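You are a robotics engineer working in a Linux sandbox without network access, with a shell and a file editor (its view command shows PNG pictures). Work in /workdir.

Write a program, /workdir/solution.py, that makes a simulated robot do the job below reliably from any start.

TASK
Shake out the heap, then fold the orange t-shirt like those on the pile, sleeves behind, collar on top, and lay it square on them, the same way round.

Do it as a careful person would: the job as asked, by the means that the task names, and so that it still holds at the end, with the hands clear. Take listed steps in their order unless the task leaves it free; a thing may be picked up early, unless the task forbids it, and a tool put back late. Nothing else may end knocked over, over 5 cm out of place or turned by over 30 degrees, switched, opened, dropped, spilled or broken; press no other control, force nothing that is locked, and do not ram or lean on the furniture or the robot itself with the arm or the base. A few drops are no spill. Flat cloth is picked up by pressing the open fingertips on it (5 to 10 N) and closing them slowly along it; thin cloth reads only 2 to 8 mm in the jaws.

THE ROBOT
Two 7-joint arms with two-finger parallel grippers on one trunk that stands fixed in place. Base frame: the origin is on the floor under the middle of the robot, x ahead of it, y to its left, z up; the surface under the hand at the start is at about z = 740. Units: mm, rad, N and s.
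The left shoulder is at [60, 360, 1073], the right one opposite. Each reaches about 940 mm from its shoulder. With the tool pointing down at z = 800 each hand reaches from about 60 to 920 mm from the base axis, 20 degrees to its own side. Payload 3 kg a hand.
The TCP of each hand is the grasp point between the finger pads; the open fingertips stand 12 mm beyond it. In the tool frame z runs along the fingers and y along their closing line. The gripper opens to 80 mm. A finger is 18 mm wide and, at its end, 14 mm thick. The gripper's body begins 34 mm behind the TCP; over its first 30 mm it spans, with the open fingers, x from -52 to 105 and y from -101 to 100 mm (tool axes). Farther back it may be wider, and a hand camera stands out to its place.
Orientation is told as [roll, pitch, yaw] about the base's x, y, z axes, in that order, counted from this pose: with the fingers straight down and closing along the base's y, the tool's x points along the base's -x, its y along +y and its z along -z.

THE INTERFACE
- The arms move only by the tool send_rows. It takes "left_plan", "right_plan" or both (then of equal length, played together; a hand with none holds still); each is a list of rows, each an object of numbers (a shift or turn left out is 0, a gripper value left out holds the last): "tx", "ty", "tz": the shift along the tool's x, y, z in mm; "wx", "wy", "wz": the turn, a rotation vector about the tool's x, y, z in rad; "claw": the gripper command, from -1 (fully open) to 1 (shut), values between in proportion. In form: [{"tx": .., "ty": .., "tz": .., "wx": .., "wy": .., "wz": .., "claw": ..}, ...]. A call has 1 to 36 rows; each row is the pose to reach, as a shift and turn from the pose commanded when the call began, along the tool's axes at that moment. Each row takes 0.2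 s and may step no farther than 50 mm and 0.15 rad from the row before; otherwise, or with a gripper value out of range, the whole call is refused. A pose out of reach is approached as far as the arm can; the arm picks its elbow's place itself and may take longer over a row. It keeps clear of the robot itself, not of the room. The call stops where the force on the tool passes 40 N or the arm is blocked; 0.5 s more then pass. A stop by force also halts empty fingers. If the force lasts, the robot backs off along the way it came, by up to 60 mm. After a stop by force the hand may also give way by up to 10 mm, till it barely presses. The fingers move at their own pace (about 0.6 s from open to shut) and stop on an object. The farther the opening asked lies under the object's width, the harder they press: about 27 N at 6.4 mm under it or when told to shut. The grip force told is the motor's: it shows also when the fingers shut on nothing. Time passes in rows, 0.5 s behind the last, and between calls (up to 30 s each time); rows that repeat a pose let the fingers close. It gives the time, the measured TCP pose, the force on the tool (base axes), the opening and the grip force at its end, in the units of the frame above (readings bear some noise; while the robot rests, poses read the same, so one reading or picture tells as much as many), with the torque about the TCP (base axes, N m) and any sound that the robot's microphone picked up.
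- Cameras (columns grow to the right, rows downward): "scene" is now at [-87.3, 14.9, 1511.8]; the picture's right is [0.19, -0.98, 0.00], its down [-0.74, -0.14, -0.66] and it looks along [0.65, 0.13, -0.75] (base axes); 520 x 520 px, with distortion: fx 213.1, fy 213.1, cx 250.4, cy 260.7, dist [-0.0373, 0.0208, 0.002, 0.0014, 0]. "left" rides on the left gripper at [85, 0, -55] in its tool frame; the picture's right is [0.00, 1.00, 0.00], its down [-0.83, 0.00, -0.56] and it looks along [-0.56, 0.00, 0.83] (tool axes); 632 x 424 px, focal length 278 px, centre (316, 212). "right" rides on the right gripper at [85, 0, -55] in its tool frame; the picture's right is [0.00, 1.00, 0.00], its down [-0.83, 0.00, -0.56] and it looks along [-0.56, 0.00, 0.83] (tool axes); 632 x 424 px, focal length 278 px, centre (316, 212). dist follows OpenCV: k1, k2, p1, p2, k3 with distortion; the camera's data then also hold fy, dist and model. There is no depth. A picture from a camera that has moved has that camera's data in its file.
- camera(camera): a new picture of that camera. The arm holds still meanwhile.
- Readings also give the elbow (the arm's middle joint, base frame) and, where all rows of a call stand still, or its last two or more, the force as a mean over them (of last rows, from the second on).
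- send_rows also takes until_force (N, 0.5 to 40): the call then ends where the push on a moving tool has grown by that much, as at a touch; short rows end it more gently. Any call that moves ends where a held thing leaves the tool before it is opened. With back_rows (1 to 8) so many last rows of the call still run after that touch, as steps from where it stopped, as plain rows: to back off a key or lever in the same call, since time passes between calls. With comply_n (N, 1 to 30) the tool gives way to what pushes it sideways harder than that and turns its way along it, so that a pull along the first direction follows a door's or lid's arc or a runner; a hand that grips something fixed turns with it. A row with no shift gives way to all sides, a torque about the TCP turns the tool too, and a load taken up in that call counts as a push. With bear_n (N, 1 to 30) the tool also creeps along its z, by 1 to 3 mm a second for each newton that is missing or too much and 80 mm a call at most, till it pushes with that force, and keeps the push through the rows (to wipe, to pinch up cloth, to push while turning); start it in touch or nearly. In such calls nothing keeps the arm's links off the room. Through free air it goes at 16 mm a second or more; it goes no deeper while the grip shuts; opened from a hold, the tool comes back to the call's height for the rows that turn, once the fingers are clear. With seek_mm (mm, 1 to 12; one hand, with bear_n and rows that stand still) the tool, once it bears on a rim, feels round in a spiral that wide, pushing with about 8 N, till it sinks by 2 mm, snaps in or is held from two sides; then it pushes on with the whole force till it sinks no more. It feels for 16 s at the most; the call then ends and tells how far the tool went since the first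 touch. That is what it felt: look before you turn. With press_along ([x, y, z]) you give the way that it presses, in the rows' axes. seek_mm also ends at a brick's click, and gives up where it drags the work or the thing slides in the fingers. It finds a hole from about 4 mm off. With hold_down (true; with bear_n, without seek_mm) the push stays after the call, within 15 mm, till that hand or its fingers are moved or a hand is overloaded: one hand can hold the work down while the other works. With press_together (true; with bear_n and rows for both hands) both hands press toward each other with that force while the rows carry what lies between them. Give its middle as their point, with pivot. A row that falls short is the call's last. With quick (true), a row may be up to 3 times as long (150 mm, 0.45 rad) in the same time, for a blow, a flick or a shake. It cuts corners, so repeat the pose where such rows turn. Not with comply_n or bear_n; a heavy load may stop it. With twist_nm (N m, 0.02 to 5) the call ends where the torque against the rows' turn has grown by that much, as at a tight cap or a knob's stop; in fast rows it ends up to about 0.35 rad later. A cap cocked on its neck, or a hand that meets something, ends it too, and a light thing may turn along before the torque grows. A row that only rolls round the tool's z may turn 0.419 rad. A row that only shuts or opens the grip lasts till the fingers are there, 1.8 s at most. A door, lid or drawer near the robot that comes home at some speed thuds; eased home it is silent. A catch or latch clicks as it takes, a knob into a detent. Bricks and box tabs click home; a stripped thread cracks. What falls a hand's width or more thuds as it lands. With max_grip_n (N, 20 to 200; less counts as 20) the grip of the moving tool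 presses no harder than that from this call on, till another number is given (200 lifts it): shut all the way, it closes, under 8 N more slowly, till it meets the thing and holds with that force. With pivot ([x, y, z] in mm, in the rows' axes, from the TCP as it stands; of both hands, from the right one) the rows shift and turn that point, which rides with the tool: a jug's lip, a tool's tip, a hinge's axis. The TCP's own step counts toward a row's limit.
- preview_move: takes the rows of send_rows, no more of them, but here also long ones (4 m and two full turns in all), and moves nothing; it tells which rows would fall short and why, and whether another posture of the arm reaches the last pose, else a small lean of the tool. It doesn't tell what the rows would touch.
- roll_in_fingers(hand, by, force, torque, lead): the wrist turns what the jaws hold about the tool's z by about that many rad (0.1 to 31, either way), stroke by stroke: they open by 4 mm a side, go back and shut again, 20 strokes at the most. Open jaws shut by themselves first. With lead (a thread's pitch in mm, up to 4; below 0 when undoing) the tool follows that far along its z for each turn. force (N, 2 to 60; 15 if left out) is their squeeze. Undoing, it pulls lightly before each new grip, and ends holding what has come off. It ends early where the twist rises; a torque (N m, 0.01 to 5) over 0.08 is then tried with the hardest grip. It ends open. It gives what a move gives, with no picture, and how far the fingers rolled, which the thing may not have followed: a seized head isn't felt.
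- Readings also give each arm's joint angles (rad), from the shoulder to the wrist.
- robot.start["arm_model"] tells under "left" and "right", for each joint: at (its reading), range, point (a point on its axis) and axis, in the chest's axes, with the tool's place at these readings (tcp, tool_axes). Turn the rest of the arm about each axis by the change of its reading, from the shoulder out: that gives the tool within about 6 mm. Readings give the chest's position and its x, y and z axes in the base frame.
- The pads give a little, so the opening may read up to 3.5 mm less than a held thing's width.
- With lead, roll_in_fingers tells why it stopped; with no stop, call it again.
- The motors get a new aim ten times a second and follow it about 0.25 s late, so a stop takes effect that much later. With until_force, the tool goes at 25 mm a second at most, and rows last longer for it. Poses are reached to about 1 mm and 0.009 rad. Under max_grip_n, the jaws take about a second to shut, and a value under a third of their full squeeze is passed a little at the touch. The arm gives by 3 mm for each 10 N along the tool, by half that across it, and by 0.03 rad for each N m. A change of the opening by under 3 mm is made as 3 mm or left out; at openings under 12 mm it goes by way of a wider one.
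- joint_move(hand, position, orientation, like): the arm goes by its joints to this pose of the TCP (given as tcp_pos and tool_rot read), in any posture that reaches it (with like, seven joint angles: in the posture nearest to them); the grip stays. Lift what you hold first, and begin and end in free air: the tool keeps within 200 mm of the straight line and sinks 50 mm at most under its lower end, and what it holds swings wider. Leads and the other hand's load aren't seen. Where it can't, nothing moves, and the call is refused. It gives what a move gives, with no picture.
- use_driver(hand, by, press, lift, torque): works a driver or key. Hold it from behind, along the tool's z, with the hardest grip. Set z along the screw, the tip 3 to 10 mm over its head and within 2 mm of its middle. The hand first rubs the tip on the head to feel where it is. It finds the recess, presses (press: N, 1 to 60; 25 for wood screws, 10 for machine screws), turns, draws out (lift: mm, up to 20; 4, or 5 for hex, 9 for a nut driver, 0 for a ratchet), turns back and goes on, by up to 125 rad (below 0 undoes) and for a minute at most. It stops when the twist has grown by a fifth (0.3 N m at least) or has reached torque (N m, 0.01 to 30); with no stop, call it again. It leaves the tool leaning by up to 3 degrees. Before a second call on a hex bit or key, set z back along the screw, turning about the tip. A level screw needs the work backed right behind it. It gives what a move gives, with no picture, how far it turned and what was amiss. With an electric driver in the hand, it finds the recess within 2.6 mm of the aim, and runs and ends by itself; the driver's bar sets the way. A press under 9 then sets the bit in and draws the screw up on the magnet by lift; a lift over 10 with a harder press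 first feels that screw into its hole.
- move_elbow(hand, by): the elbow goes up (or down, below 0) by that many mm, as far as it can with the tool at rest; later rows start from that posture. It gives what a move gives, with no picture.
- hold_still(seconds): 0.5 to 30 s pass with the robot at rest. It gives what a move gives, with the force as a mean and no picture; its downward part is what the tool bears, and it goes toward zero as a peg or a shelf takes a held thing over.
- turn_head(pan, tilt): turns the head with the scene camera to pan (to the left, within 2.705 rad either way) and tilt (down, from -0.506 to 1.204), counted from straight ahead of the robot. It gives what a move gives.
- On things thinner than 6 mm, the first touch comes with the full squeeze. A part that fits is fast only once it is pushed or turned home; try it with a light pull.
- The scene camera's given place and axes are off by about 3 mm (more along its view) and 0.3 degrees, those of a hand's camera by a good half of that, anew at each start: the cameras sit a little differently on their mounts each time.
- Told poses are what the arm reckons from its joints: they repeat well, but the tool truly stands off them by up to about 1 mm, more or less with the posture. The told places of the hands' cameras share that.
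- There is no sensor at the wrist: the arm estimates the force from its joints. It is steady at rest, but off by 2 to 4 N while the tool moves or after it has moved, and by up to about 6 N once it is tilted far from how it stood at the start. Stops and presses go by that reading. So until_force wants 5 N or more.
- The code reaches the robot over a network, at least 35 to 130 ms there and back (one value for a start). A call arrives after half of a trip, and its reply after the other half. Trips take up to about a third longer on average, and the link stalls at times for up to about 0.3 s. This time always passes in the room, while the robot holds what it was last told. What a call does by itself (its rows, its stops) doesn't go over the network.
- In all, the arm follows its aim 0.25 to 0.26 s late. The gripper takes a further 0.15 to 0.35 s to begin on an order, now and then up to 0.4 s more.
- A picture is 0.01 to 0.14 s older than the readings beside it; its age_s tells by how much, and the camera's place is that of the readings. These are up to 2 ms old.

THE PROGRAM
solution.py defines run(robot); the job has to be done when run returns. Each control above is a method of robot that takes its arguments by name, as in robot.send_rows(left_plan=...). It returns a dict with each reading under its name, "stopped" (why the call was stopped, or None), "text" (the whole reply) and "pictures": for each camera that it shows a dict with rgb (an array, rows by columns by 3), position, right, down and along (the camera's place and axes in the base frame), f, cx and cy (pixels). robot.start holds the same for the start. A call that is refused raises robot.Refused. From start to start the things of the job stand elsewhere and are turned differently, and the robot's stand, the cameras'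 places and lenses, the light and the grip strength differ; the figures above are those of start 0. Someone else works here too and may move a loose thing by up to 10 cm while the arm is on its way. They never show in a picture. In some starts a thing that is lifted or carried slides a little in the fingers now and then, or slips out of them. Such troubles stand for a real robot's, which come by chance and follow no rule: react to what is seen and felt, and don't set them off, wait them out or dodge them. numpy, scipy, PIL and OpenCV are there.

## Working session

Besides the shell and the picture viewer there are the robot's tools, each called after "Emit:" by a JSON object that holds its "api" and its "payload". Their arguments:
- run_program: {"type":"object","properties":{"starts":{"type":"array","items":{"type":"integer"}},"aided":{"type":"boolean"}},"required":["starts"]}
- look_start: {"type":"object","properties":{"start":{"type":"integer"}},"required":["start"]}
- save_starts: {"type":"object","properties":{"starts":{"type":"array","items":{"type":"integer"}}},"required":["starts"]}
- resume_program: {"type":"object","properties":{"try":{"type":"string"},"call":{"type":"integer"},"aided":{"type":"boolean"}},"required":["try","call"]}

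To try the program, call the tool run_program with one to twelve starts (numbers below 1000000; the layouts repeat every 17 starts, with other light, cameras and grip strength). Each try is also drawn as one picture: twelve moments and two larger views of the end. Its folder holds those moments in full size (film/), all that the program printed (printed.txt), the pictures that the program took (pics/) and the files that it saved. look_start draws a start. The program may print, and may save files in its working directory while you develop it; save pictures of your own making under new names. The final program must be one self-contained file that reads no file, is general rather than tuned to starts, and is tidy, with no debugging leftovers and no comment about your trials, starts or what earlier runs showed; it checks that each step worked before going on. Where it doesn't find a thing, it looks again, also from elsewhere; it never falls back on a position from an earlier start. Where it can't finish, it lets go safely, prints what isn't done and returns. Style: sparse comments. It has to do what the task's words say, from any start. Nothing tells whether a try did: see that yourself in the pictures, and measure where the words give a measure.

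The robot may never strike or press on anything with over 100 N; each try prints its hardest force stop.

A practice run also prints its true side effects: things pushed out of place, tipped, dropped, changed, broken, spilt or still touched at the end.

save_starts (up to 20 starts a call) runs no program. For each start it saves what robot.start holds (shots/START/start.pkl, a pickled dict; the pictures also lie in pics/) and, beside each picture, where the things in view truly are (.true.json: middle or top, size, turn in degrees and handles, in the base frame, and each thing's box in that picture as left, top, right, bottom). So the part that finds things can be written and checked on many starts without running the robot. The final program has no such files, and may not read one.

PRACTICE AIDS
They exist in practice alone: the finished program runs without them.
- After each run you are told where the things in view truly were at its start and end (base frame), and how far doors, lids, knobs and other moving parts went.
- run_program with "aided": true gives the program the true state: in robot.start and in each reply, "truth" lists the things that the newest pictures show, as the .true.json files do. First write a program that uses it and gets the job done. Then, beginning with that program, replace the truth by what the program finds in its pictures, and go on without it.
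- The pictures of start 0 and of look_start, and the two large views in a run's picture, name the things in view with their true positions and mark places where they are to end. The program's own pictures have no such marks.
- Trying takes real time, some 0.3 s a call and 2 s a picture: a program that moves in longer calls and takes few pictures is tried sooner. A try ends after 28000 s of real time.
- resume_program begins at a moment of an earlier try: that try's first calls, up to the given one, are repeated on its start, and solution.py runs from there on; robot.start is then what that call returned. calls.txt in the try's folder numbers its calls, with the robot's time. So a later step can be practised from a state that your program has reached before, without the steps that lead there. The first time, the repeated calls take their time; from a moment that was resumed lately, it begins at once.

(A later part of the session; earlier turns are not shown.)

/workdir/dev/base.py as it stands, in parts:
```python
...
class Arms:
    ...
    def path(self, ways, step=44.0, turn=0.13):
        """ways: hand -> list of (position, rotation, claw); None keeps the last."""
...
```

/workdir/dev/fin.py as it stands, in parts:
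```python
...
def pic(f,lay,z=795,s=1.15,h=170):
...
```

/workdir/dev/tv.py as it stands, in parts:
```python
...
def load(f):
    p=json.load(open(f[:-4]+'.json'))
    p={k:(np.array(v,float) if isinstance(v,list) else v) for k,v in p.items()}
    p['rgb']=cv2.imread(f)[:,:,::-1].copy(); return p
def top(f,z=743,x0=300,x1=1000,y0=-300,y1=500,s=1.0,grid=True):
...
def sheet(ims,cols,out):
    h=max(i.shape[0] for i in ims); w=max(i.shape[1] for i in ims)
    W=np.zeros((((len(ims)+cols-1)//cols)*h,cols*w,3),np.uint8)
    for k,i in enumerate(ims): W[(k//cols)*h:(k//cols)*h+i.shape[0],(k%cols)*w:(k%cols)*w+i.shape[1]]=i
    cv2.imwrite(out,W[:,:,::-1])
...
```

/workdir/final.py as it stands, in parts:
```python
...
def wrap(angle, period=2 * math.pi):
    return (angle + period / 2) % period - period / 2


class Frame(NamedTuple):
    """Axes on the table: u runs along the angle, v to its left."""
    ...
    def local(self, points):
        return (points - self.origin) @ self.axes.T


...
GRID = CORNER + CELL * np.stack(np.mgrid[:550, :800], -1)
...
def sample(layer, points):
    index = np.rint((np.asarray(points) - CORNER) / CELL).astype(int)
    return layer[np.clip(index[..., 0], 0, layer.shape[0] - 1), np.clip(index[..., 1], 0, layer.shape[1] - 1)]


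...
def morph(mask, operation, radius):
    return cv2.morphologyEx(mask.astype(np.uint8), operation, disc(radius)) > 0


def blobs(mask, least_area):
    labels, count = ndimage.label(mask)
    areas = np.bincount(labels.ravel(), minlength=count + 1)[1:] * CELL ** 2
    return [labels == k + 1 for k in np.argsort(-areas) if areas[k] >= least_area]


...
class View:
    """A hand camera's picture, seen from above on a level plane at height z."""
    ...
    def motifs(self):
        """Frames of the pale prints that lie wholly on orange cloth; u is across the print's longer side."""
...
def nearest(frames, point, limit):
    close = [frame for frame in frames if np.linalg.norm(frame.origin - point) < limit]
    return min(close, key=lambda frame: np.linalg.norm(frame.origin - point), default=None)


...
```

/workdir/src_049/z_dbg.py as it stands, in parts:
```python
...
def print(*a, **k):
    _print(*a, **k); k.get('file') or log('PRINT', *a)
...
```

Emit:
{"api": "run_program", "payload": {"starts": [1003,1004,1005,1006,1007,1008,1009,1010,1011,1012,1013,1014]}}

```text
start 1003: the program ran to its end; ended at 281 s after 167 calls; force stops 0; side effects: none; picture: runs/051_start1003/film.png
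truly, at the start (base frame, mm): orange t-shirt middle [534.0, 140.0, 772.0], its own corners (two of the hem, then the upper outer ends) [[456.0, 155.0, 741.0], [529.0, 145.0, 741.0], [558.0, 33.0, 741.0], [499.0, 228.0, 741.0]], the middle of its top edge [610.0, 98.0, 745.0], 21% lying open; folded orange t-shirt middle [547.0, 414.0, 771.0], turned -113.0 degrees; folded orange t-shirt middle [541.0, 411.0, 750.0], turned -116.0 degrees; honey jar middle [411.0, -295.0, 777.0], turned 0.0 degrees; jam jar middle [411.0, -371.0, 777.0], turned 0.0 degrees; pillar candle middle [411.0, -447.0, 781.0], turned 0.0 degrees
truly, at the end (base frame, mm): orange t-shirt middle [549.0, 415.0, 794.0], its own corners (two of the hem, then the upper outer ends) [[646.0, 437.0, 785.0], [598.0, 327.0, 786.0], [573.0, 375.0, 802.0], [589.0, 470.0, 795.0]], the middle of its top edge [657.0, 382.0, 783.0], 27% lying open; jam jar middle [411.0, -371.0, 777.0], turned 0.0 degrees; honey jar middle [411.0, -295.0, 777.0], turned 0.0 degrees; folded orange t-shirt middle [547.0, 414.0, 771.0], turned -113.0 degrees; pillar candle middle [411.0, -447.0, 781.0], turned 0.0 degrees; folded orange t-shirt middle [541.0, 411.0, 750.0], turned -116.0 degrees; tea tin middle [411.0, -523.0, 780.0], turned 0.0 degrees; gift crate middle [610.0, -485.0, 763.0], turned -90.0 degrees; cinnamon tin middle [411.0, -599.0, 782.0], turned 0.0 degrees
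done

start 1004: the program ran to its end; ended at 289 s after 164 calls; force stops 1, the hardest at 40 N; side effects: none; picture: runs/051_start1004/film.png
truly, at the start (base frame, mm): orange t-shirt middle [482.0, 195.0, 772.0], its own corners (two of the hem, then the upper outer ends) [[403.0, 201.0, 741.0], [476.0, 199.0, 741.0], [518.0, 90.0, 741.0], [439.0, 279.0, 741.0]], the middle of its top edge [562.0, 161.0, 745.0], 21% lying open; folded orange t-shirt middle [546.0, 477.0, 771.0], turned -108.0 degrees; folded orange t-shirt middle [542.0, 471.0, 750.0], turned -111.0 degrees; leaflet middle [834.0, -385.0, 873.0], turned -90.0 degrees
truly, at the end (base frame, mm): orange t-shirt middle [539.0, 486.0, 794.0], its own corners (two of the hem, then the upper outer ends) [[636.0, 519.0, 786.0], [602.0, 416.0, 786.0], [543.0, 434.0, 800.0], [571.0, 513.0, 794.0]], the middle of its top edge [648.0, 443.0, 783.0], 29% lying open; jam jar middle [311.0, -321.0, 777.0], turned 0.0 degrees; pillar candle middle [311.0, -397.0, 781.0], turned 0.0 degrees; honey jar middle [311.0, -245.0, 777.0], turned 0.0 degrees; gift crate middle [510.0, -435.0, 763.0], turned -90.0 degrees; folded orange t-shirt middle [547.0, 477.0, 771.0], turned -108.0 degrees; tea tin middle [311.0, -473.0, 780.0], turned 0.0 degrees; folded orange t-shirt middle [542.0, 471.0, 750.0], turned -111.0 degrees; cinnamon tin middle [311.0, -549.0, 782.0], turned 0.0 degrees
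done

start 1005: the program ran to its end; ended at 1352 s after 794 calls; force stops 5, the hardest at 40 N; side effects: none; picture: runs/051_start1005/film.png
truly, at the start (base frame, mm): orange t-shirt middle [673.0, 88.0, 772.0], its own corners (two of the hem, then the upper outer ends) [[595.0, 75.0, 741.0], [666.0, 91.0, 741.0], [733.0, -4.0, 741.0], [610.0, 159.0, 741.0]], the middle of its top edge [759.0, 75.0, 745.0], 20% lying open; folded orange t-shirt middle [716.0, 283.0, 771.0], turned -90.0 degrees; folded orange t-shirt middle [715.0, 273.0, 750.0], turned -93.0 degrees; honey jar middle [511.0, -345.0, 777.0], turned 0.0 degrees; jam jar middle [511.0, -421.0, 777.0], turned 0.0 degrees; pillar candle middle [511.0, -497.0, 781.0], turned 0.0 degrees; gift crate middle [710.0, -535.0, 763.0], turned -90.0 degrees
truly, at the end (base frame, mm): orange t-shirt middle [640.0, -14.0, 745.0], its own corners (two of the hem, then the upper outer ends) [[834.0, 119.0, 742.0], [845.0, -165.0, 742.0], [523.0, -163.0, 753.0], [511.0, 113.0, 751.0]], the middle of its top edge [446.0, -10.0, 742.0], 83% lying open; honey jar middle [511.0, -345.0, 777.0], turned 0.0 degrees; jam jar middle [511.0, -421.0, 777.0], turned 0.0 degrees; pillar candle middle [511.0, -497.0, 781.0], turned 0.0 degrees; folded orange t-shirt middle [717.0, 283.0, 771.0], turned -90.0 degrees; tea tin middle [511.0, -573.0, 780.0], turned 0.0 degrees; folded orange t-shirt middle [715.0, 274.0, 750.0], turned -92.0 degrees; cinnamon tin middle [511.0, -649.0, 782.0], turned 0.0 degrees
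setback: the shirt does not lie square on the pile
setback: the folded shirt is not of the pile's size
setback: the shirt would not lie flat
not done: shaking out, folding and stacking the shirt

start 1006: the program ran to its end; ended at 296 s after 172 calls; force stops 0; side effects: none; picture: runs/051_start1006/film.png
truly, at the start (base frame, mm): orange t-shirt middle [514.0, 79.0, 772.0], its own corners (two of the hem, then the upper outer ends) [[436.0, 67.0, 741.0], [507.0, 82.0, 741.0], [573.0, -14.0, 741.0], [452.0, 151.0, 741.0]], the middle of its top edge [600.0, 65.0, 745.0], 21% lying open; folded orange t-shirt middle [644.0, 292.0, 771.0], turned -111.0 degrees; folded orange t-shirt middle [639.0, 288.0, 750.0], turned -113.0 degrees; honey jar middle [411.0, -345.0, 777.0], turned 0.0 degrees; jam jar middle [411.0, -421.0, 777.0], turned 0.0 degrees
truly, at the end (base frame, mm): orange t-shirt middle [643.0, 304.0, 794.0], its own corners (two of the hem, then the upper outer ends) [[755.0, 332.0, 786.0], [702.0, 224.0, 786.0], [651.0, 275.0, 793.0], [686.0, 317.0, 797.0]], the middle of its top edge [746.0, 266.0, 783.0], 28% lying open; honey jar middle [411.0, -345.0, 777.0], turned 0.0 degrees; jam jar middle [411.0, -421.0, 777.0], turned 0.0 degrees; folded orange t-shirt middle [644.0, 291.0, 771.0], turned -111.0 degrees; pillar candle middle [411.0, -497.0, 781.0], turned 0.0 degrees; folded orange t-shirt middle [639.0, 288.0, 750.0], turned -113.0 degrees; tea tin middle [411.0, -573.0, 780.0], turned 0.0 degrees; gift crate middle [610.0, -535.0, 763.0], turned -90.0 degrees; cinnamon tin middle [411.0, -649.0, 782.0], turned 0.0 degrees
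done

start 1007: the program ran to its end; ended at 1346 s after 779 calls; force stops 0; side effects: none; picture: runs/051_start1007/film.png
truly, at the start (base frame, mm): orange t-shirt middle [702.0, 152.0, 772.0], its own corners (two of the hem, then the upper outer ends) [[624.0, 138.0, 741.0], [695.0, 155.0, 741.0], [764.0, 61.0, 741.0], [637.0, 222.0, 741.0]], the middle of its top edge [788.0, 141.0, 745.0], 21% lying open; honey jar middle [561.0, -295.0, 777.0], turned 0.0 degrees; jam jar middle [561.0, -371.0, 777.0], turned 0.0 degrees; folded orange t-shirt middle [784.0, 360.0, 771.0], turned -77.0 degrees; folded orange t-shirt middle [786.0, 358.0, 750.0], turned -80.0 degrees
truly, at the end (base frame, mm): orange t-shirt middle [627.0, 28.0, 746.0], its own corners (two of the hem, then the upper outer ends) [[854.0, 162.0, 745.0], [798.0, -153.0, 751.0], [483.0, -140.0, 735.0], [536.0, 256.0, 747.0]], the middle of its top edge [599.0, 32.0, 742.0], 76% lying open; jam jar middle [561.0, -371.0, 777.0], turned 0.0 degrees; honey jar middle [561.0, -295.0, 777.0], turned 0.0 degrees; pillar candle middle [561.0, -447.0, 781.0], turned 0.0 degrees; tea tin middle [561.0, -523.0, 780.0], turned 0.0 degrees; cinnamon tin middle [561.0, -599.0, 782.0], turned 0.0 degrees; folded orange t-shirt middle [785.0, 360.0, 771.0], turned -77.0 degrees; folded orange t-shirt middle [786.0, 358.0, 750.0], turned -80.0 degrees
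setback: the shirt does not lie square on the pile
setback: the shirt does not lie square on the pile
setback: the shirt would not lie flat
not done: shaking out, folding and stacking the shirt

start 1008: the program ran to its end; ended at 293 s after 161 calls; force stops 0; side effects: none; picture: runs/051_start1008/film.png
truly, at the start (base frame, mm): orange t-shirt middle [598.0, 320.0, 772.0], its own corners (two of the hem, then the upper outer ends) [[519.0, 329.0, 741.0], [591.0, 324.0, 741.0], [629.0, 214.0, 741.0], [556.0, 405.0, 741.0]], the middle of its top edge [676.0, 283.0, 745.0], 20% lying open; honey jar middle [461.0, -95.0, 777.0], turned 0.0 degrees; folded orange t-shirt middle [581.0, 595.0, 771.0], turned -71.0 degrees; jam jar middle [461.0, -171.0, 777.0], turned 0.0 degrees; folded orange t-shirt middle [583.0, 590.0, 750.0], turned -73.0 degrees; pillar candle middle [461.0, -247.0, 781.0], turned 0.0 degrees; gift crate middle [660.0, -285.0, 763.0], turned -90.0 degrees
truly, at the end (base frame, mm): orange t-shirt middle [570.0, 595.0, 794.0], its own corners (two of the hem, then the upper outer ends) [[636.0, 674.0, 786.0], [664.0, 579.0, 790.0], [620.0, 517.0, 787.0], [616.0, 636.0, 795.0]], the middle of its top edge [682.0, 619.0, 783.0], 27% lying open; tea tin middle [461.0, -323.0, 780.0], turned 0.0 degrees; cinnamon tin middle [461.0, -399.0, 782.0], turned 0.0 degrees; pillar candle middle [461.0, -247.0, 781.0], turned 0.0 degrees; jam jar middle [461.0, -171.0, 777.0], turned 0.0 degrees; gift crate middle [660.0, -285.0, 763.0], turned -90.0 degrees; honey jar middle [461.0, -95.0, 777.0], turned 0.0 degrees; folded orange t-shirt middle [581.0, 595.0, 771.0], turned -71.0 degrees; folded orange t-shirt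 middle [583.0, 590.0, 750.0], turned -73.0 degrees
done

start 1009: the program ran to its end; ended at 895 s after 502 calls; force stops 1, the hardest at 40 N; side effects: none; picture: runs/051_start1009/film.png
truly, at the start (base frame, mm): orange t-shirt middle [690.0, 148.0, 772.0], its own corners (two of the hem, then the upper outer ends) [[611.0, 147.0, 741.0], [684.0, 152.0, 741.0], [735.0, 47.0, 741.0], [639.0, 228.0, 741.0]], the middle of its top edge [773.0, 122.0, 745.0], 20% lying open; folded orange t-shirt middle [665.0, 428.0, 771.0], turned -91.0 degrees; folded orange t-shirt middle [664.0, 418.0, 750.0], turned -94.0 degrees; honey jar middle [561.0, -295.0, 777.0], turned 0.0 degrees; jam jar middle [561.0, -371.0, 777.0], turned 0.0 degrees; pillar candle middle [561.0, -447.0, 781.0], turned 0.0 degrees
truly, at the end (base frame, mm): orange t-shirt middle [658.0, 435.0, 794.0], its own corners (two of the hem, then the upper outer ends) [[726.0, 487.0, 784.0], [727.0, 375.0, 783.0], [722.0, 418.0, 783.0], [711.0, 436.0, 783.0]], the middle of its top edge [774.0, 425.0, 784.0], 29% lying open; jam jar middle [561.0, -371.0, 777.0], turned 0.0 degrees; honey jar middle [561.0, -295.0, 777.0], turned 0.0 degrees; pillar candle middle [561.0, -447.0, 781.0], turned 0.0 degrees; folded orange t-shirt middle [665.0, 428.0, 771.0], turned -91.0 degrees; tea tin middle [561.0, -523.0, 780.0], turned 0.0 degrees; folded orange t-shirt middle [664.0, 418.0, 750.0], turned -94.0 degrees; cinnamon tin middle [561.0, -599.0, 782.0], turned 0.0 degrees
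trying again: something has been moved
setback: the shirt does not lie square on the pile
trying again: something has been moved
done

start 1010: the program ran to its end; ended at 318 s after 190 calls; force stops 0; side effects: none; picture: runs/051_start1010/film.png
truly, at the start (base frame, mm): orange t-shirt middle [475.0, 85.0, 772.0], its own corners (two of the hem, then the upper outer ends) [[397.0, 98.0, 741.0], [469.0, 90.0, 741.0], [502.0, -22.0, 741.0], [438.0, 172.0, 741.0]], the middle of its top edge [552.0, 45.0, 745.0], 20% lying open; folded orange t-shirt middle [452.0, 345.0, 771.0], turned -74.0 degrees; folded orange t-shirt middle [454.0, 341.0, 750.0], turned -76.0 degrees; honey jar middle [311.0, -345.0, 777.0], turned 0.0 degrees
truly, at the end (base frame, mm): orange t-shirt middle [435.0, 347.0, 795.0], its own corners (two of the hem, then the upper outer ends) [[484.0, 405.0, 798.0], [526.0, 299.0, 792.0], [470.0, 333.0, 797.0], [431.0, 395.0, 800.0]], the middle of its top edge [549.0, 375.0, 783.0], 27% lying open; folded orange t-shirt middle [452.0, 344.0, 771.0], turned -74.0 degrees; folded orange t-shirt middle [454.0, 341.0, 750.0], turned -76.0 degrees; honey jar middle [311.0, -345.0, 777.0], turned 0.0 degrees; jam jar middle [311.0, -421.0, 777.0], turned 0.0 degrees; pillar candle middle [311.0, -497.0, 781.0], turned 0.0 degrees; gift crate middle [510.0, -535.0, 763.0], turned -90.0 degrees; tea tin middle [311.0, -573.0, 780.0], turned 0.0 degrees; cinnamon tin middle [311.0, -649.0, 782.0], turned 0.0 degrees
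trying again: no cloth in the left hand
done

start 1011: the program ran to its end; ended at 1618 s after 878 calls; force stops 6, the hardest at 40 N; side effects: none; picture: runs/051_start1011/film.png
truly, at the start (base frame, mm): orange t-shirt middle [618.0, 128.0, 772.0], its own corners (two of the hem, then the upper outer ends) [[547.0, 92.0, 741.0], [610.0, 128.0, 741.0], [703.0, 57.0, 741.0], [537.0, 176.0, 741.0]], the middle of its top edge [704.0, 140.0, 745.0], 20% lying open; honey jar middle [511.0, -295.0, 777.0], turned 0.0 degrees; jam jar middle [511.0, -371.0, 777.0], turned 0.0 degrees; pillar candle middle [511.0, -447.0, 781.0], turned 0.0 degrees; folded orange t-shirt middle [733.0, 329.0, 771.0], turned -76.0 degrees; folded orange t-shirt middle [735.0, 327.0, 750.0], turned -78.0 degrees
truly, at the end (base frame, mm): orange t-shirt middle [612.0, 2.0, 745.0], its own corners (two of the hem, then the upper outer ends) [[820.0, 178.0, 742.0], [805.0, -122.0, 742.0], [498.0, -212.0, 753.0], [460.0, 183.0, 745.0]], the middle of its top edge [424.0, -10.0, 724.0], 90% lying open; jam jar middle [511.0, -371.0, 777.0], turned 0.0 degrees; honey jar middle [511.0, -295.0, 777.0], turned 0.0 degrees; pillar candle middle [511.0, -447.0, 781.0], turned 0.0 degrees; tea tin middle [511.0, -523.0, 780.0], turned 0.0 degrees; folded orange t-shirt middle [733.0, 329.0, 771.0], turned -76.0 degrees; folded orange t-shirt middle [735.0, 327.0, 750.0], turned -78.0 degrees; cinnamon tin middle [511.0, -599.0, 782.0], turned 0.0 degrees; gift crate middle [710.0, -485.0, 763.0], turned -90.0 degrees
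setback: a side did not fold straight
setback: the shirt does not lie square on the pile
setback: a side did not fold straight
setback: the folded shirt is not of the pile's size
trying again: stopped in row 27 (left hand): the arm was blocked (arm near the other arm); the commanded pose is now the measured one
trying again: no cloth in the right hand
setback: the shirt would not lie flat
not done: shaking out, folding and stacking the shirt

start 1012: the program ran to its end; ended at 297 s after 170 calls; force stops 0; side effects: none; picture: runs/051_start1012/film.png
truly, at the start (base frame, mm): orange t-shirt middle [750.0, 128.0, 772.0], its own corners (two of the hem, then the upper outer ends) [[676.0, 157.0, 741.0], [745.0, 134.0, 741.0], [753.0, 18.0, 741.0], [732.0, 221.0, 741.0]], the middle of its top edge [816.0, 72.0, 745.0], 20% lying open; honey jar middle [561.0, -295.0, 777.0], turned 0.0 degrees; jam jar middle [561.0, -371.0, 777.0], turned 0.0 degrees; pillar candle middle [561.0, -447.0, 781.0], turned 0.0 degrees; folded orange t-shirt middle [807.0, 462.0, 771.0], turned -85.0 degrees; tea tin middle [561.0, -523.0, 780.0], turned 0.0 degrees
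truly, at the end (base frame, mm): orange t-shirt middle [796.0, 463.0, 793.0], its own corners (two of the hem, then the upper outer ends) [[856.0, 535.0, 785.0], [861.0, 408.0, 790.0], [859.0, 400.0, 791.0], [806.0, 488.0, 795.0]], the middle of its top edge [921.0, 467.0, 783.0], 30% lying open; jam jar middle [561.0, -371.0, 777.0], turned 0.0 degrees; honey jar middle [561.0, -295.0, 777.0], turned 0.0 degrees; pillar candle middle [561.0, -447.0, 781.0], turned 0.0 degrees; tea tin middle [561.0, -523.0, 780.0], turned 0.0 degrees; cinnamon tin middle [561.0, -599.0, 782.0], turned 0.0 degrees
done

start 1013: the program ran to its end; ended at 297 s after 173 calls; force stops 0; side effects: none; picture: runs/051_start1013/film.png
truly, at the start (base frame, mm): orange t-shirt middle [657.0, 37.0, 772.0], its own corners (two of the hem, then the upper outer ends) [[578.0, 48.0, 741.0], [651.0, 42.0, 741.0], [687.0, -69.0, 741.0], [617.0, 123.0, 741.0]], the middle of its top edge [735.0, 0.0, 745.0], 21% lying open; folded orange t-shirt middle [712.0, 342.0, 771.0], turned -75.0 degrees; folded orange t-shirt middle [714.0, 340.0, 750.0], turned -78.0 degrees; honey jar middle [461.0, -345.0, 777.0], turned 0.0 degrees; jam jar middle [461.0, -421.0, 777.0], turned 0.0 degrees
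truly, at the end (base frame, mm): orange t-shirt middle [711.0, 350.0, 793.0], its own corners (two of the hem, then the upper outer ends) [[777.0, 424.0, 786.0], [798.0, 315.0, 787.0], [768.0, 344.0, 791.0], [722.0, 419.0, 798.0]], the middle of its top edge [814.0, 393.0, 783.0], 28% lying open; honey jar middle [461.0, -345.0, 777.0], turned 0.0 degrees; jam jar middle [461.0, -421.0, 777.0], turned 0.0 degrees; pillar candle middle [461.0, -497.0, 781.0], turned 0.0 degrees; folded orange t-shirt middle [712.0, 342.0, 771.0], turned -75.0 degrees; tea tin middle [461.0, -573.0, 780.0], turned 0.0 degrees; folded orange t-shirt middle [714.0, 340.0, 750.0], turned -78.0 degrees; cinnamon tin middle [461.0, -649.0, 782.0], turned 0.0 degrees; gift crate middle [660.0, -535.0, 763.0], turned -90.0 degrees
done

start 1014: the program ran to its end; ended at 929 s after 512 calls; force stops 0; side effects: none; picture: runs/051_start1014/film.png
truly, at the start (base frame, mm): orange t-shirt middle [564.0, 153.0, 772.0], its own corners (two of the hem, then the upper outer ends) [[485.0, 159.0, 741.0], [558.0, 157.0, 741.0], [600.0, 48.0, 741.0], [521.0, 237.0, 741.0]], the middle of its top edge [644.0, 119.0, 745.0], 21% lying open; folded orange t-shirt middle [614.0, 395.0, 771.0], turned -79.0 degrees; honey jar middle [411.0, -295.0, 777.0], turned 0.0 degrees; folded orange t-shirt middle [616.0, 393.0, 750.0], turned -82.0 degrees; jam jar middle [411.0, -371.0, 777.0], turned 0.0 degrees; gift crate middle [610.0, -485.0, 763.0], turned -90.0 degrees
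truly, at the end (base frame, mm): orange t-shirt middle [603.0, 401.0, 793.0], its own corners (two of the hem, then the upper outer ends) [[674.0, 462.0, 784.0], [706.0, 348.0, 787.0], [626.0, 393.0, 789.0], [645.0, 419.0, 789.0]], the middle of its top edge [715.0, 404.0, 783.0], 28% lying open; jam jar middle [411.0, -371.0, 777.0], turned 0.0 degrees; honey jar middle [411.0, -295.0, 777.0], turned 0.0 degrees; pillar candle middle [411.0, -447.0, 781.0], turned 0.0 degrees; folded orange t-shirt middle [615.0, 395.0, 771.0], turned -79.0 degrees; folded orange t-shirt middle [616.0, 393.0, 750.0], turned -82.0 degrees; tea tin middle [411.0, -523.0, 780.0], turned 0.0 degrees; gift crate middle [610.0, -485.0, 763.0], turned -90.0 degrees; cinnamon tin middle [411.0, -599.0, 782.0], turned 0.0 degrees
setback: the shirt does not lie square on the pile
done
```

```bash
cd /workdir; head -30 runs/051_start1005/calls.txt | cut -c1-250; ls runs/051_start1005/pics | head -20; cat dev/tv.py | head -30
```

```text
1 1.9 s send_rows
2 2.0 s camera
3 4.7 s send_rows
4 4.8 s camera
5 7.5 s send_rows
6 7.6 s camera
7 9.4 s send_rows
8 9.5 s camera
9 12.9 s send_rows
10 13.0 s camera
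11 15.3 s send_rows
12 15.4 s camera
13 16.6 s send_rows
14 16.7 s camera
15 16.9 s camera
16 17.2 s preview_move
17 22.8 s send_rows
18 22.8 s camera
19 24.4 s send_rows
20 26.2 s send_rows
21 27.4 s send_rows
22 40.4 s send_rows
23 41.5 s send_rows
24 45.3 s send_rows
25 53.0 s send_rows
26 55.8 s send_rows
27 60.9 s send_rows
28 62.3 s send_rows
29 63.4 s send_rows
30 64.9 s send_rows
000_left.json
000_left.png
000_right.json
000_right.png
000_scene.json
000_scene.png
002_left.json
002_left.png
004_left.json
004_left.png
007_left.json
007_left.png
009_left.json
009_left.png
012_left.json
012_left.png
014_left.json
014_left.png
016_left.json
016_left.png
import sys, json, numpy as np, cv2
sys.path.insert(0,'/workdir/dev')
from base import project
def load(f):
    p=json.load(open(f[:-4]+'.json'))
    p={k:(np.array(v,float) if isinstance(v,list) else v) for k,v in p.items()}
    p['rgb']=cv2.imread(f)[:,:,::-1].copy(); return p
def top(f,z=743,x0=300,x1=1000,y0=-300,y1=500,s=1.0,grid=True):
    p=load(f)
    X,Y=np.meshgrid(np.arange(x1,x0,-1/s),np.arange(y1,y0,-1/s),indexing='ij')
    uv=project(p,np.stack([X,Y,np.full_like(X,z)],-1)).astype(np.float32)
    im=cv2.remap(p['rgb'],uv[...,0],uv[...,1],cv2.INTER_CUBIC)
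    im=np.ascontiguousarray(np.clip(im*(140/np.percentile(p['rgb'],75)),0,255).astype(np.uint8))
    if grid:
        for x in range(int(np.ceil(x0/100))*100,int(x1),100):
            for y in range(int(np.ceil(y0/100))*100,int(y1),100):
                cv2.drawMarker(im,(int((y1-y)*s),int((x1-x)*s)),(255,255,0),cv2.MARKER_CROSS,5)
            cv2.putText(im,str(x),(2,int((x1-x)*s)),0,0.35,(255,255,0))
        for y in range(int(np.ceil(y0/100))*100,int(y1),100): cv2.putText(im,str(y),(int((y1-y)*s),im.shape[0]-3),0,0.35,(255,255,0))
    cv2.putText(im,'/'.join(f.split('/')[-3:]).replace('pics/',''),(30,12),0,0.4,(255,255,255))
    return im
def sheet(ims,cols,out):
    h=max(i.shape[0] for i in ims); w=max(i.shape[1] for i in ims)
    W=np.zeros((((len(ims)+cols-1)//cols)*h,cols*w,3),np.uint8)
    for k,i in enumerate(ims): W[(k//cols)*h:(k//cols)*h+i.shape[0],(k%cols)*w:(k%cols)*w+i.shape[1]]=i
    cv2.imwrite(out,W[:,:,::-1])
if __name__=='__main__':
    out,cols,s,box=sys.argv[1],int(sys.argv[2]),float(sys.argv[3]),[float(v) for v in sys.argv[4].split(',')]
    sheet([top(f,box[4] if len(box)>4 else 743,*box[:4],s=s) for f in sys.argv[5:]],cols,out)
```

```bash
cd /workdir; cat > dev/stk.py <<'E'
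# for each stacking of an unaided run: packet before the draw, and on the pile
import sys,re,glob,math,numpy as np,cv2
sys.path.insert(0,'/workdir/dev'); sys.path.insert(0,'/workdir')
from tv import load,sheet
import fin, final as F
ims=[]
for run in sys.argv[3:]:
    lay=int(run.split('start')[-1])%17; x,y,a=fin.P[lay]; pile=F.Frame(np.array([x,y],float),np.radians(a))
    fs=sorted(glob.glob(run+'/pics/*left.png'))[1:]
    calls=[l.split() for l in open(run+'/calls.txt')]
    for k,f in enumerate(fs):
        p=load(f)
        if abs(p['position'][2]-1140)>3: continue
        prev=int(fs[k-1].split('/')[-1].split('_')[0]); n=int(f.split('/')[-1].split('_')[0])
        if n-prev<25 or np.linalg.norm(p['position'][:2]-pile.origin)>190 or load(fs[k-1])['position'][2]<1200 or load(fs[k-2])['position'][2]>1150 and load(fs[k-3])['position'][2]>1150: continue
        view=F.View(p,792); blob=next((b for b in F.blobs(F.morph(view.filled,cv2.MORPH_OPEN,4),15000) if F.sample(b,pile.origin)),None)
        P=pile.local(F.GRID[blob]); r=(P[:,1].max()-94.5,-P[:,1].min()-94.5,P[:,0].max()-114.5,-P[:,0].min()-114.5)
        m=F.nearest(F.View(p,806).motifs(),pile.origin,90)
        print(run[5:],lay,n,'left %3.0f right %3.0f front %3.0f back %3.0f'%r,'motif',m and (np.round(pile.local(m.origin)),round(F.wrap(m.angle-pile.angle,math.pi),2)))
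        ims.append(fin.pic(f,lay))
sheet(ims,int(sys.argv[2]),sys.argv[1])
E
python3 dev/stk.py v/out.png 6 runs/051_*
```

```text
051_start1003 0 187 left  15 right   2 front   8 back  -8 motif (array([-8.,  6.]), np.float64(0.18))
051_start1004 1 184 left   9 right  -1 front   4 back  -0 motif (array([-17.,   0.]), np.float64(0.05))
051_start1005 2 189 left -10 right  44 front  -2 back  -0 motif (array([-23.,   6.]), np.float64(0.14))
051_start1006 3 194 left  10 right  -2 front   1 back  -6 motif (array([-21.,   7.]), np.float64(0.02))
051_start1007 4 190 left   1 right  21 front   0 back  -2 motif (array([-4., -5.]), np.float64(-0.04))
051_start1007 4 431 left  -5 right  18 front   2 back  -2 motif (array([-2.,  9.]), np.float64(0.02))
051_start1008 5 182 left   4 right  -1 front  -2 back  -1 motif (array([-26.,   1.]), np.float64(-0.04))
051_start1009 6 204 left   4 right  23 front  -6 back   5 motif (array([-8., -7.]), np.float64(-0.17))
051_start1009 6 533 left   8 right   6 front   1 back   6 motif (array([-16.,  -2.]), np.float64(-0.02))
051_start1010 7 211 left   6 right  -0 front  -2 back   7 motif (array([-26.,   2.]), np.float64(0.05))
051_start1011 8 283 left   3 right  13 front   4 back   6 motif (array([-15.,  -5.]), np.float64(0.02))
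051_start1012 9 192 left  15 right  11 front  -3 back   6 motif (array([-11.,   2.]), np.float64(0.03))
051_start1013 10 196 left  10 right  -1 front   4 back  -6 motif (array([-10.,   7.]), np.float64(0.2))
051_start1014 11 187 left  25 right  15 front   2 back  -4 motif (array([-22.,  -1.]), np.float64(-0.11))
051_start1014 11 545 left   6 right  14 front  -5 back   2 motif (array([-28.,  -3.]), np.float64(-0.08))
```

View /workdir/v/out.png

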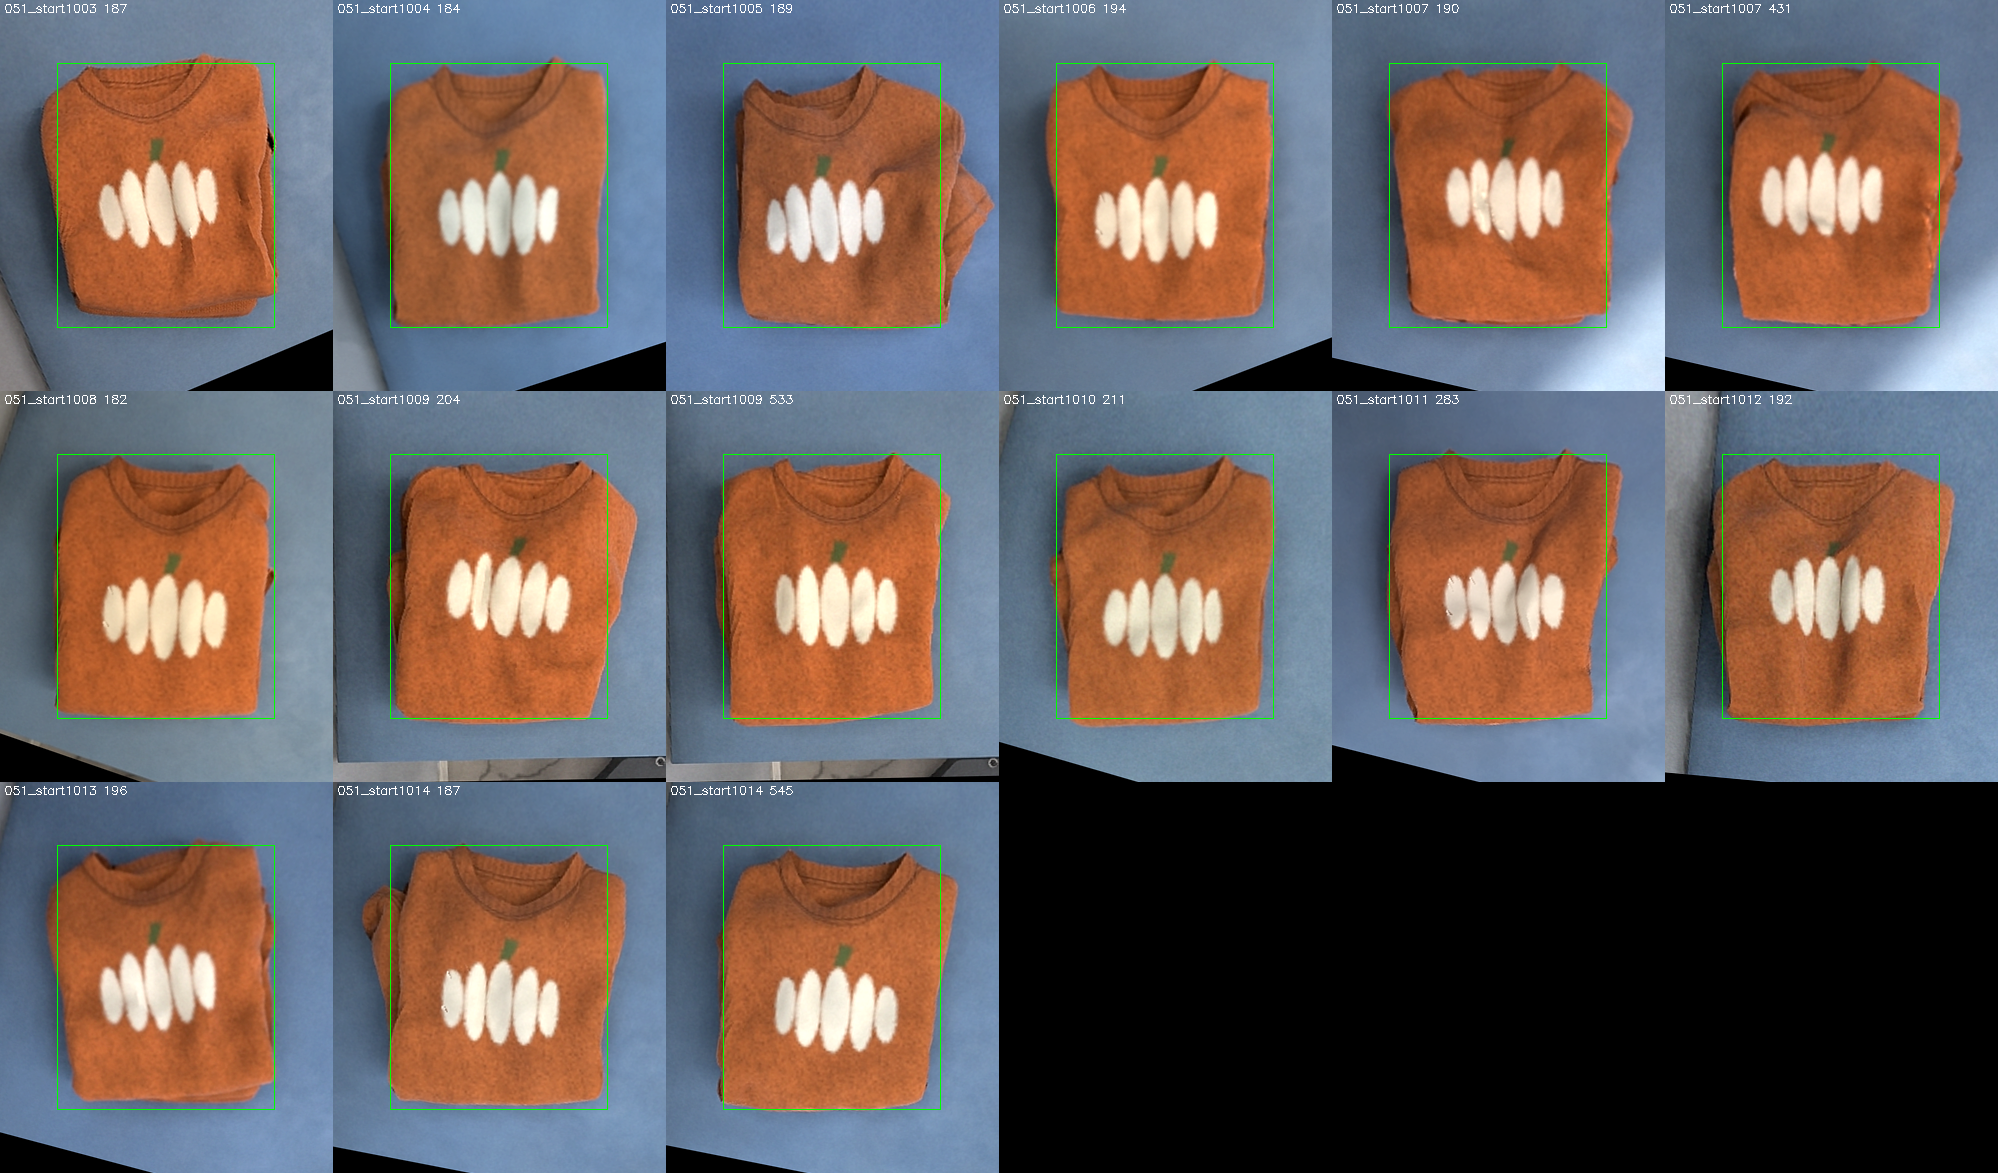

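```bash
cd /workdir; cat > dev/seq.py <<'E'
import sys,glob,numpy as np
sys.path.insert(0,'/workdir/dev')
from tv import *
run=sys.argv[1]; fs=sorted(glob.glob(run+'/pics/*left.png'),key=lambda f:int(f.split('/')[-1].split('_')[0]))[1:]
num=lambda f:int(f.split('/')[-1].split('_')[0])
keep=[f for k,f in enumerate(fs) if load(f)['position'][2]>1240 and (k==len(fs)-1 or num(fs[k+1])-num(f)>3)]
sheet([top(f,743,380,930,-290,330,s=0.4,grid=False) for f in keep],8,sys.argv[2])
E
python3 dev/seq.py runs/051_start1011 v/a.png; python3 dev/seq.py runs/051_start1005 v/b.png;  python3 dev/seq.py runs/051_start1007 v/c.png
```

```text
(no output)
```

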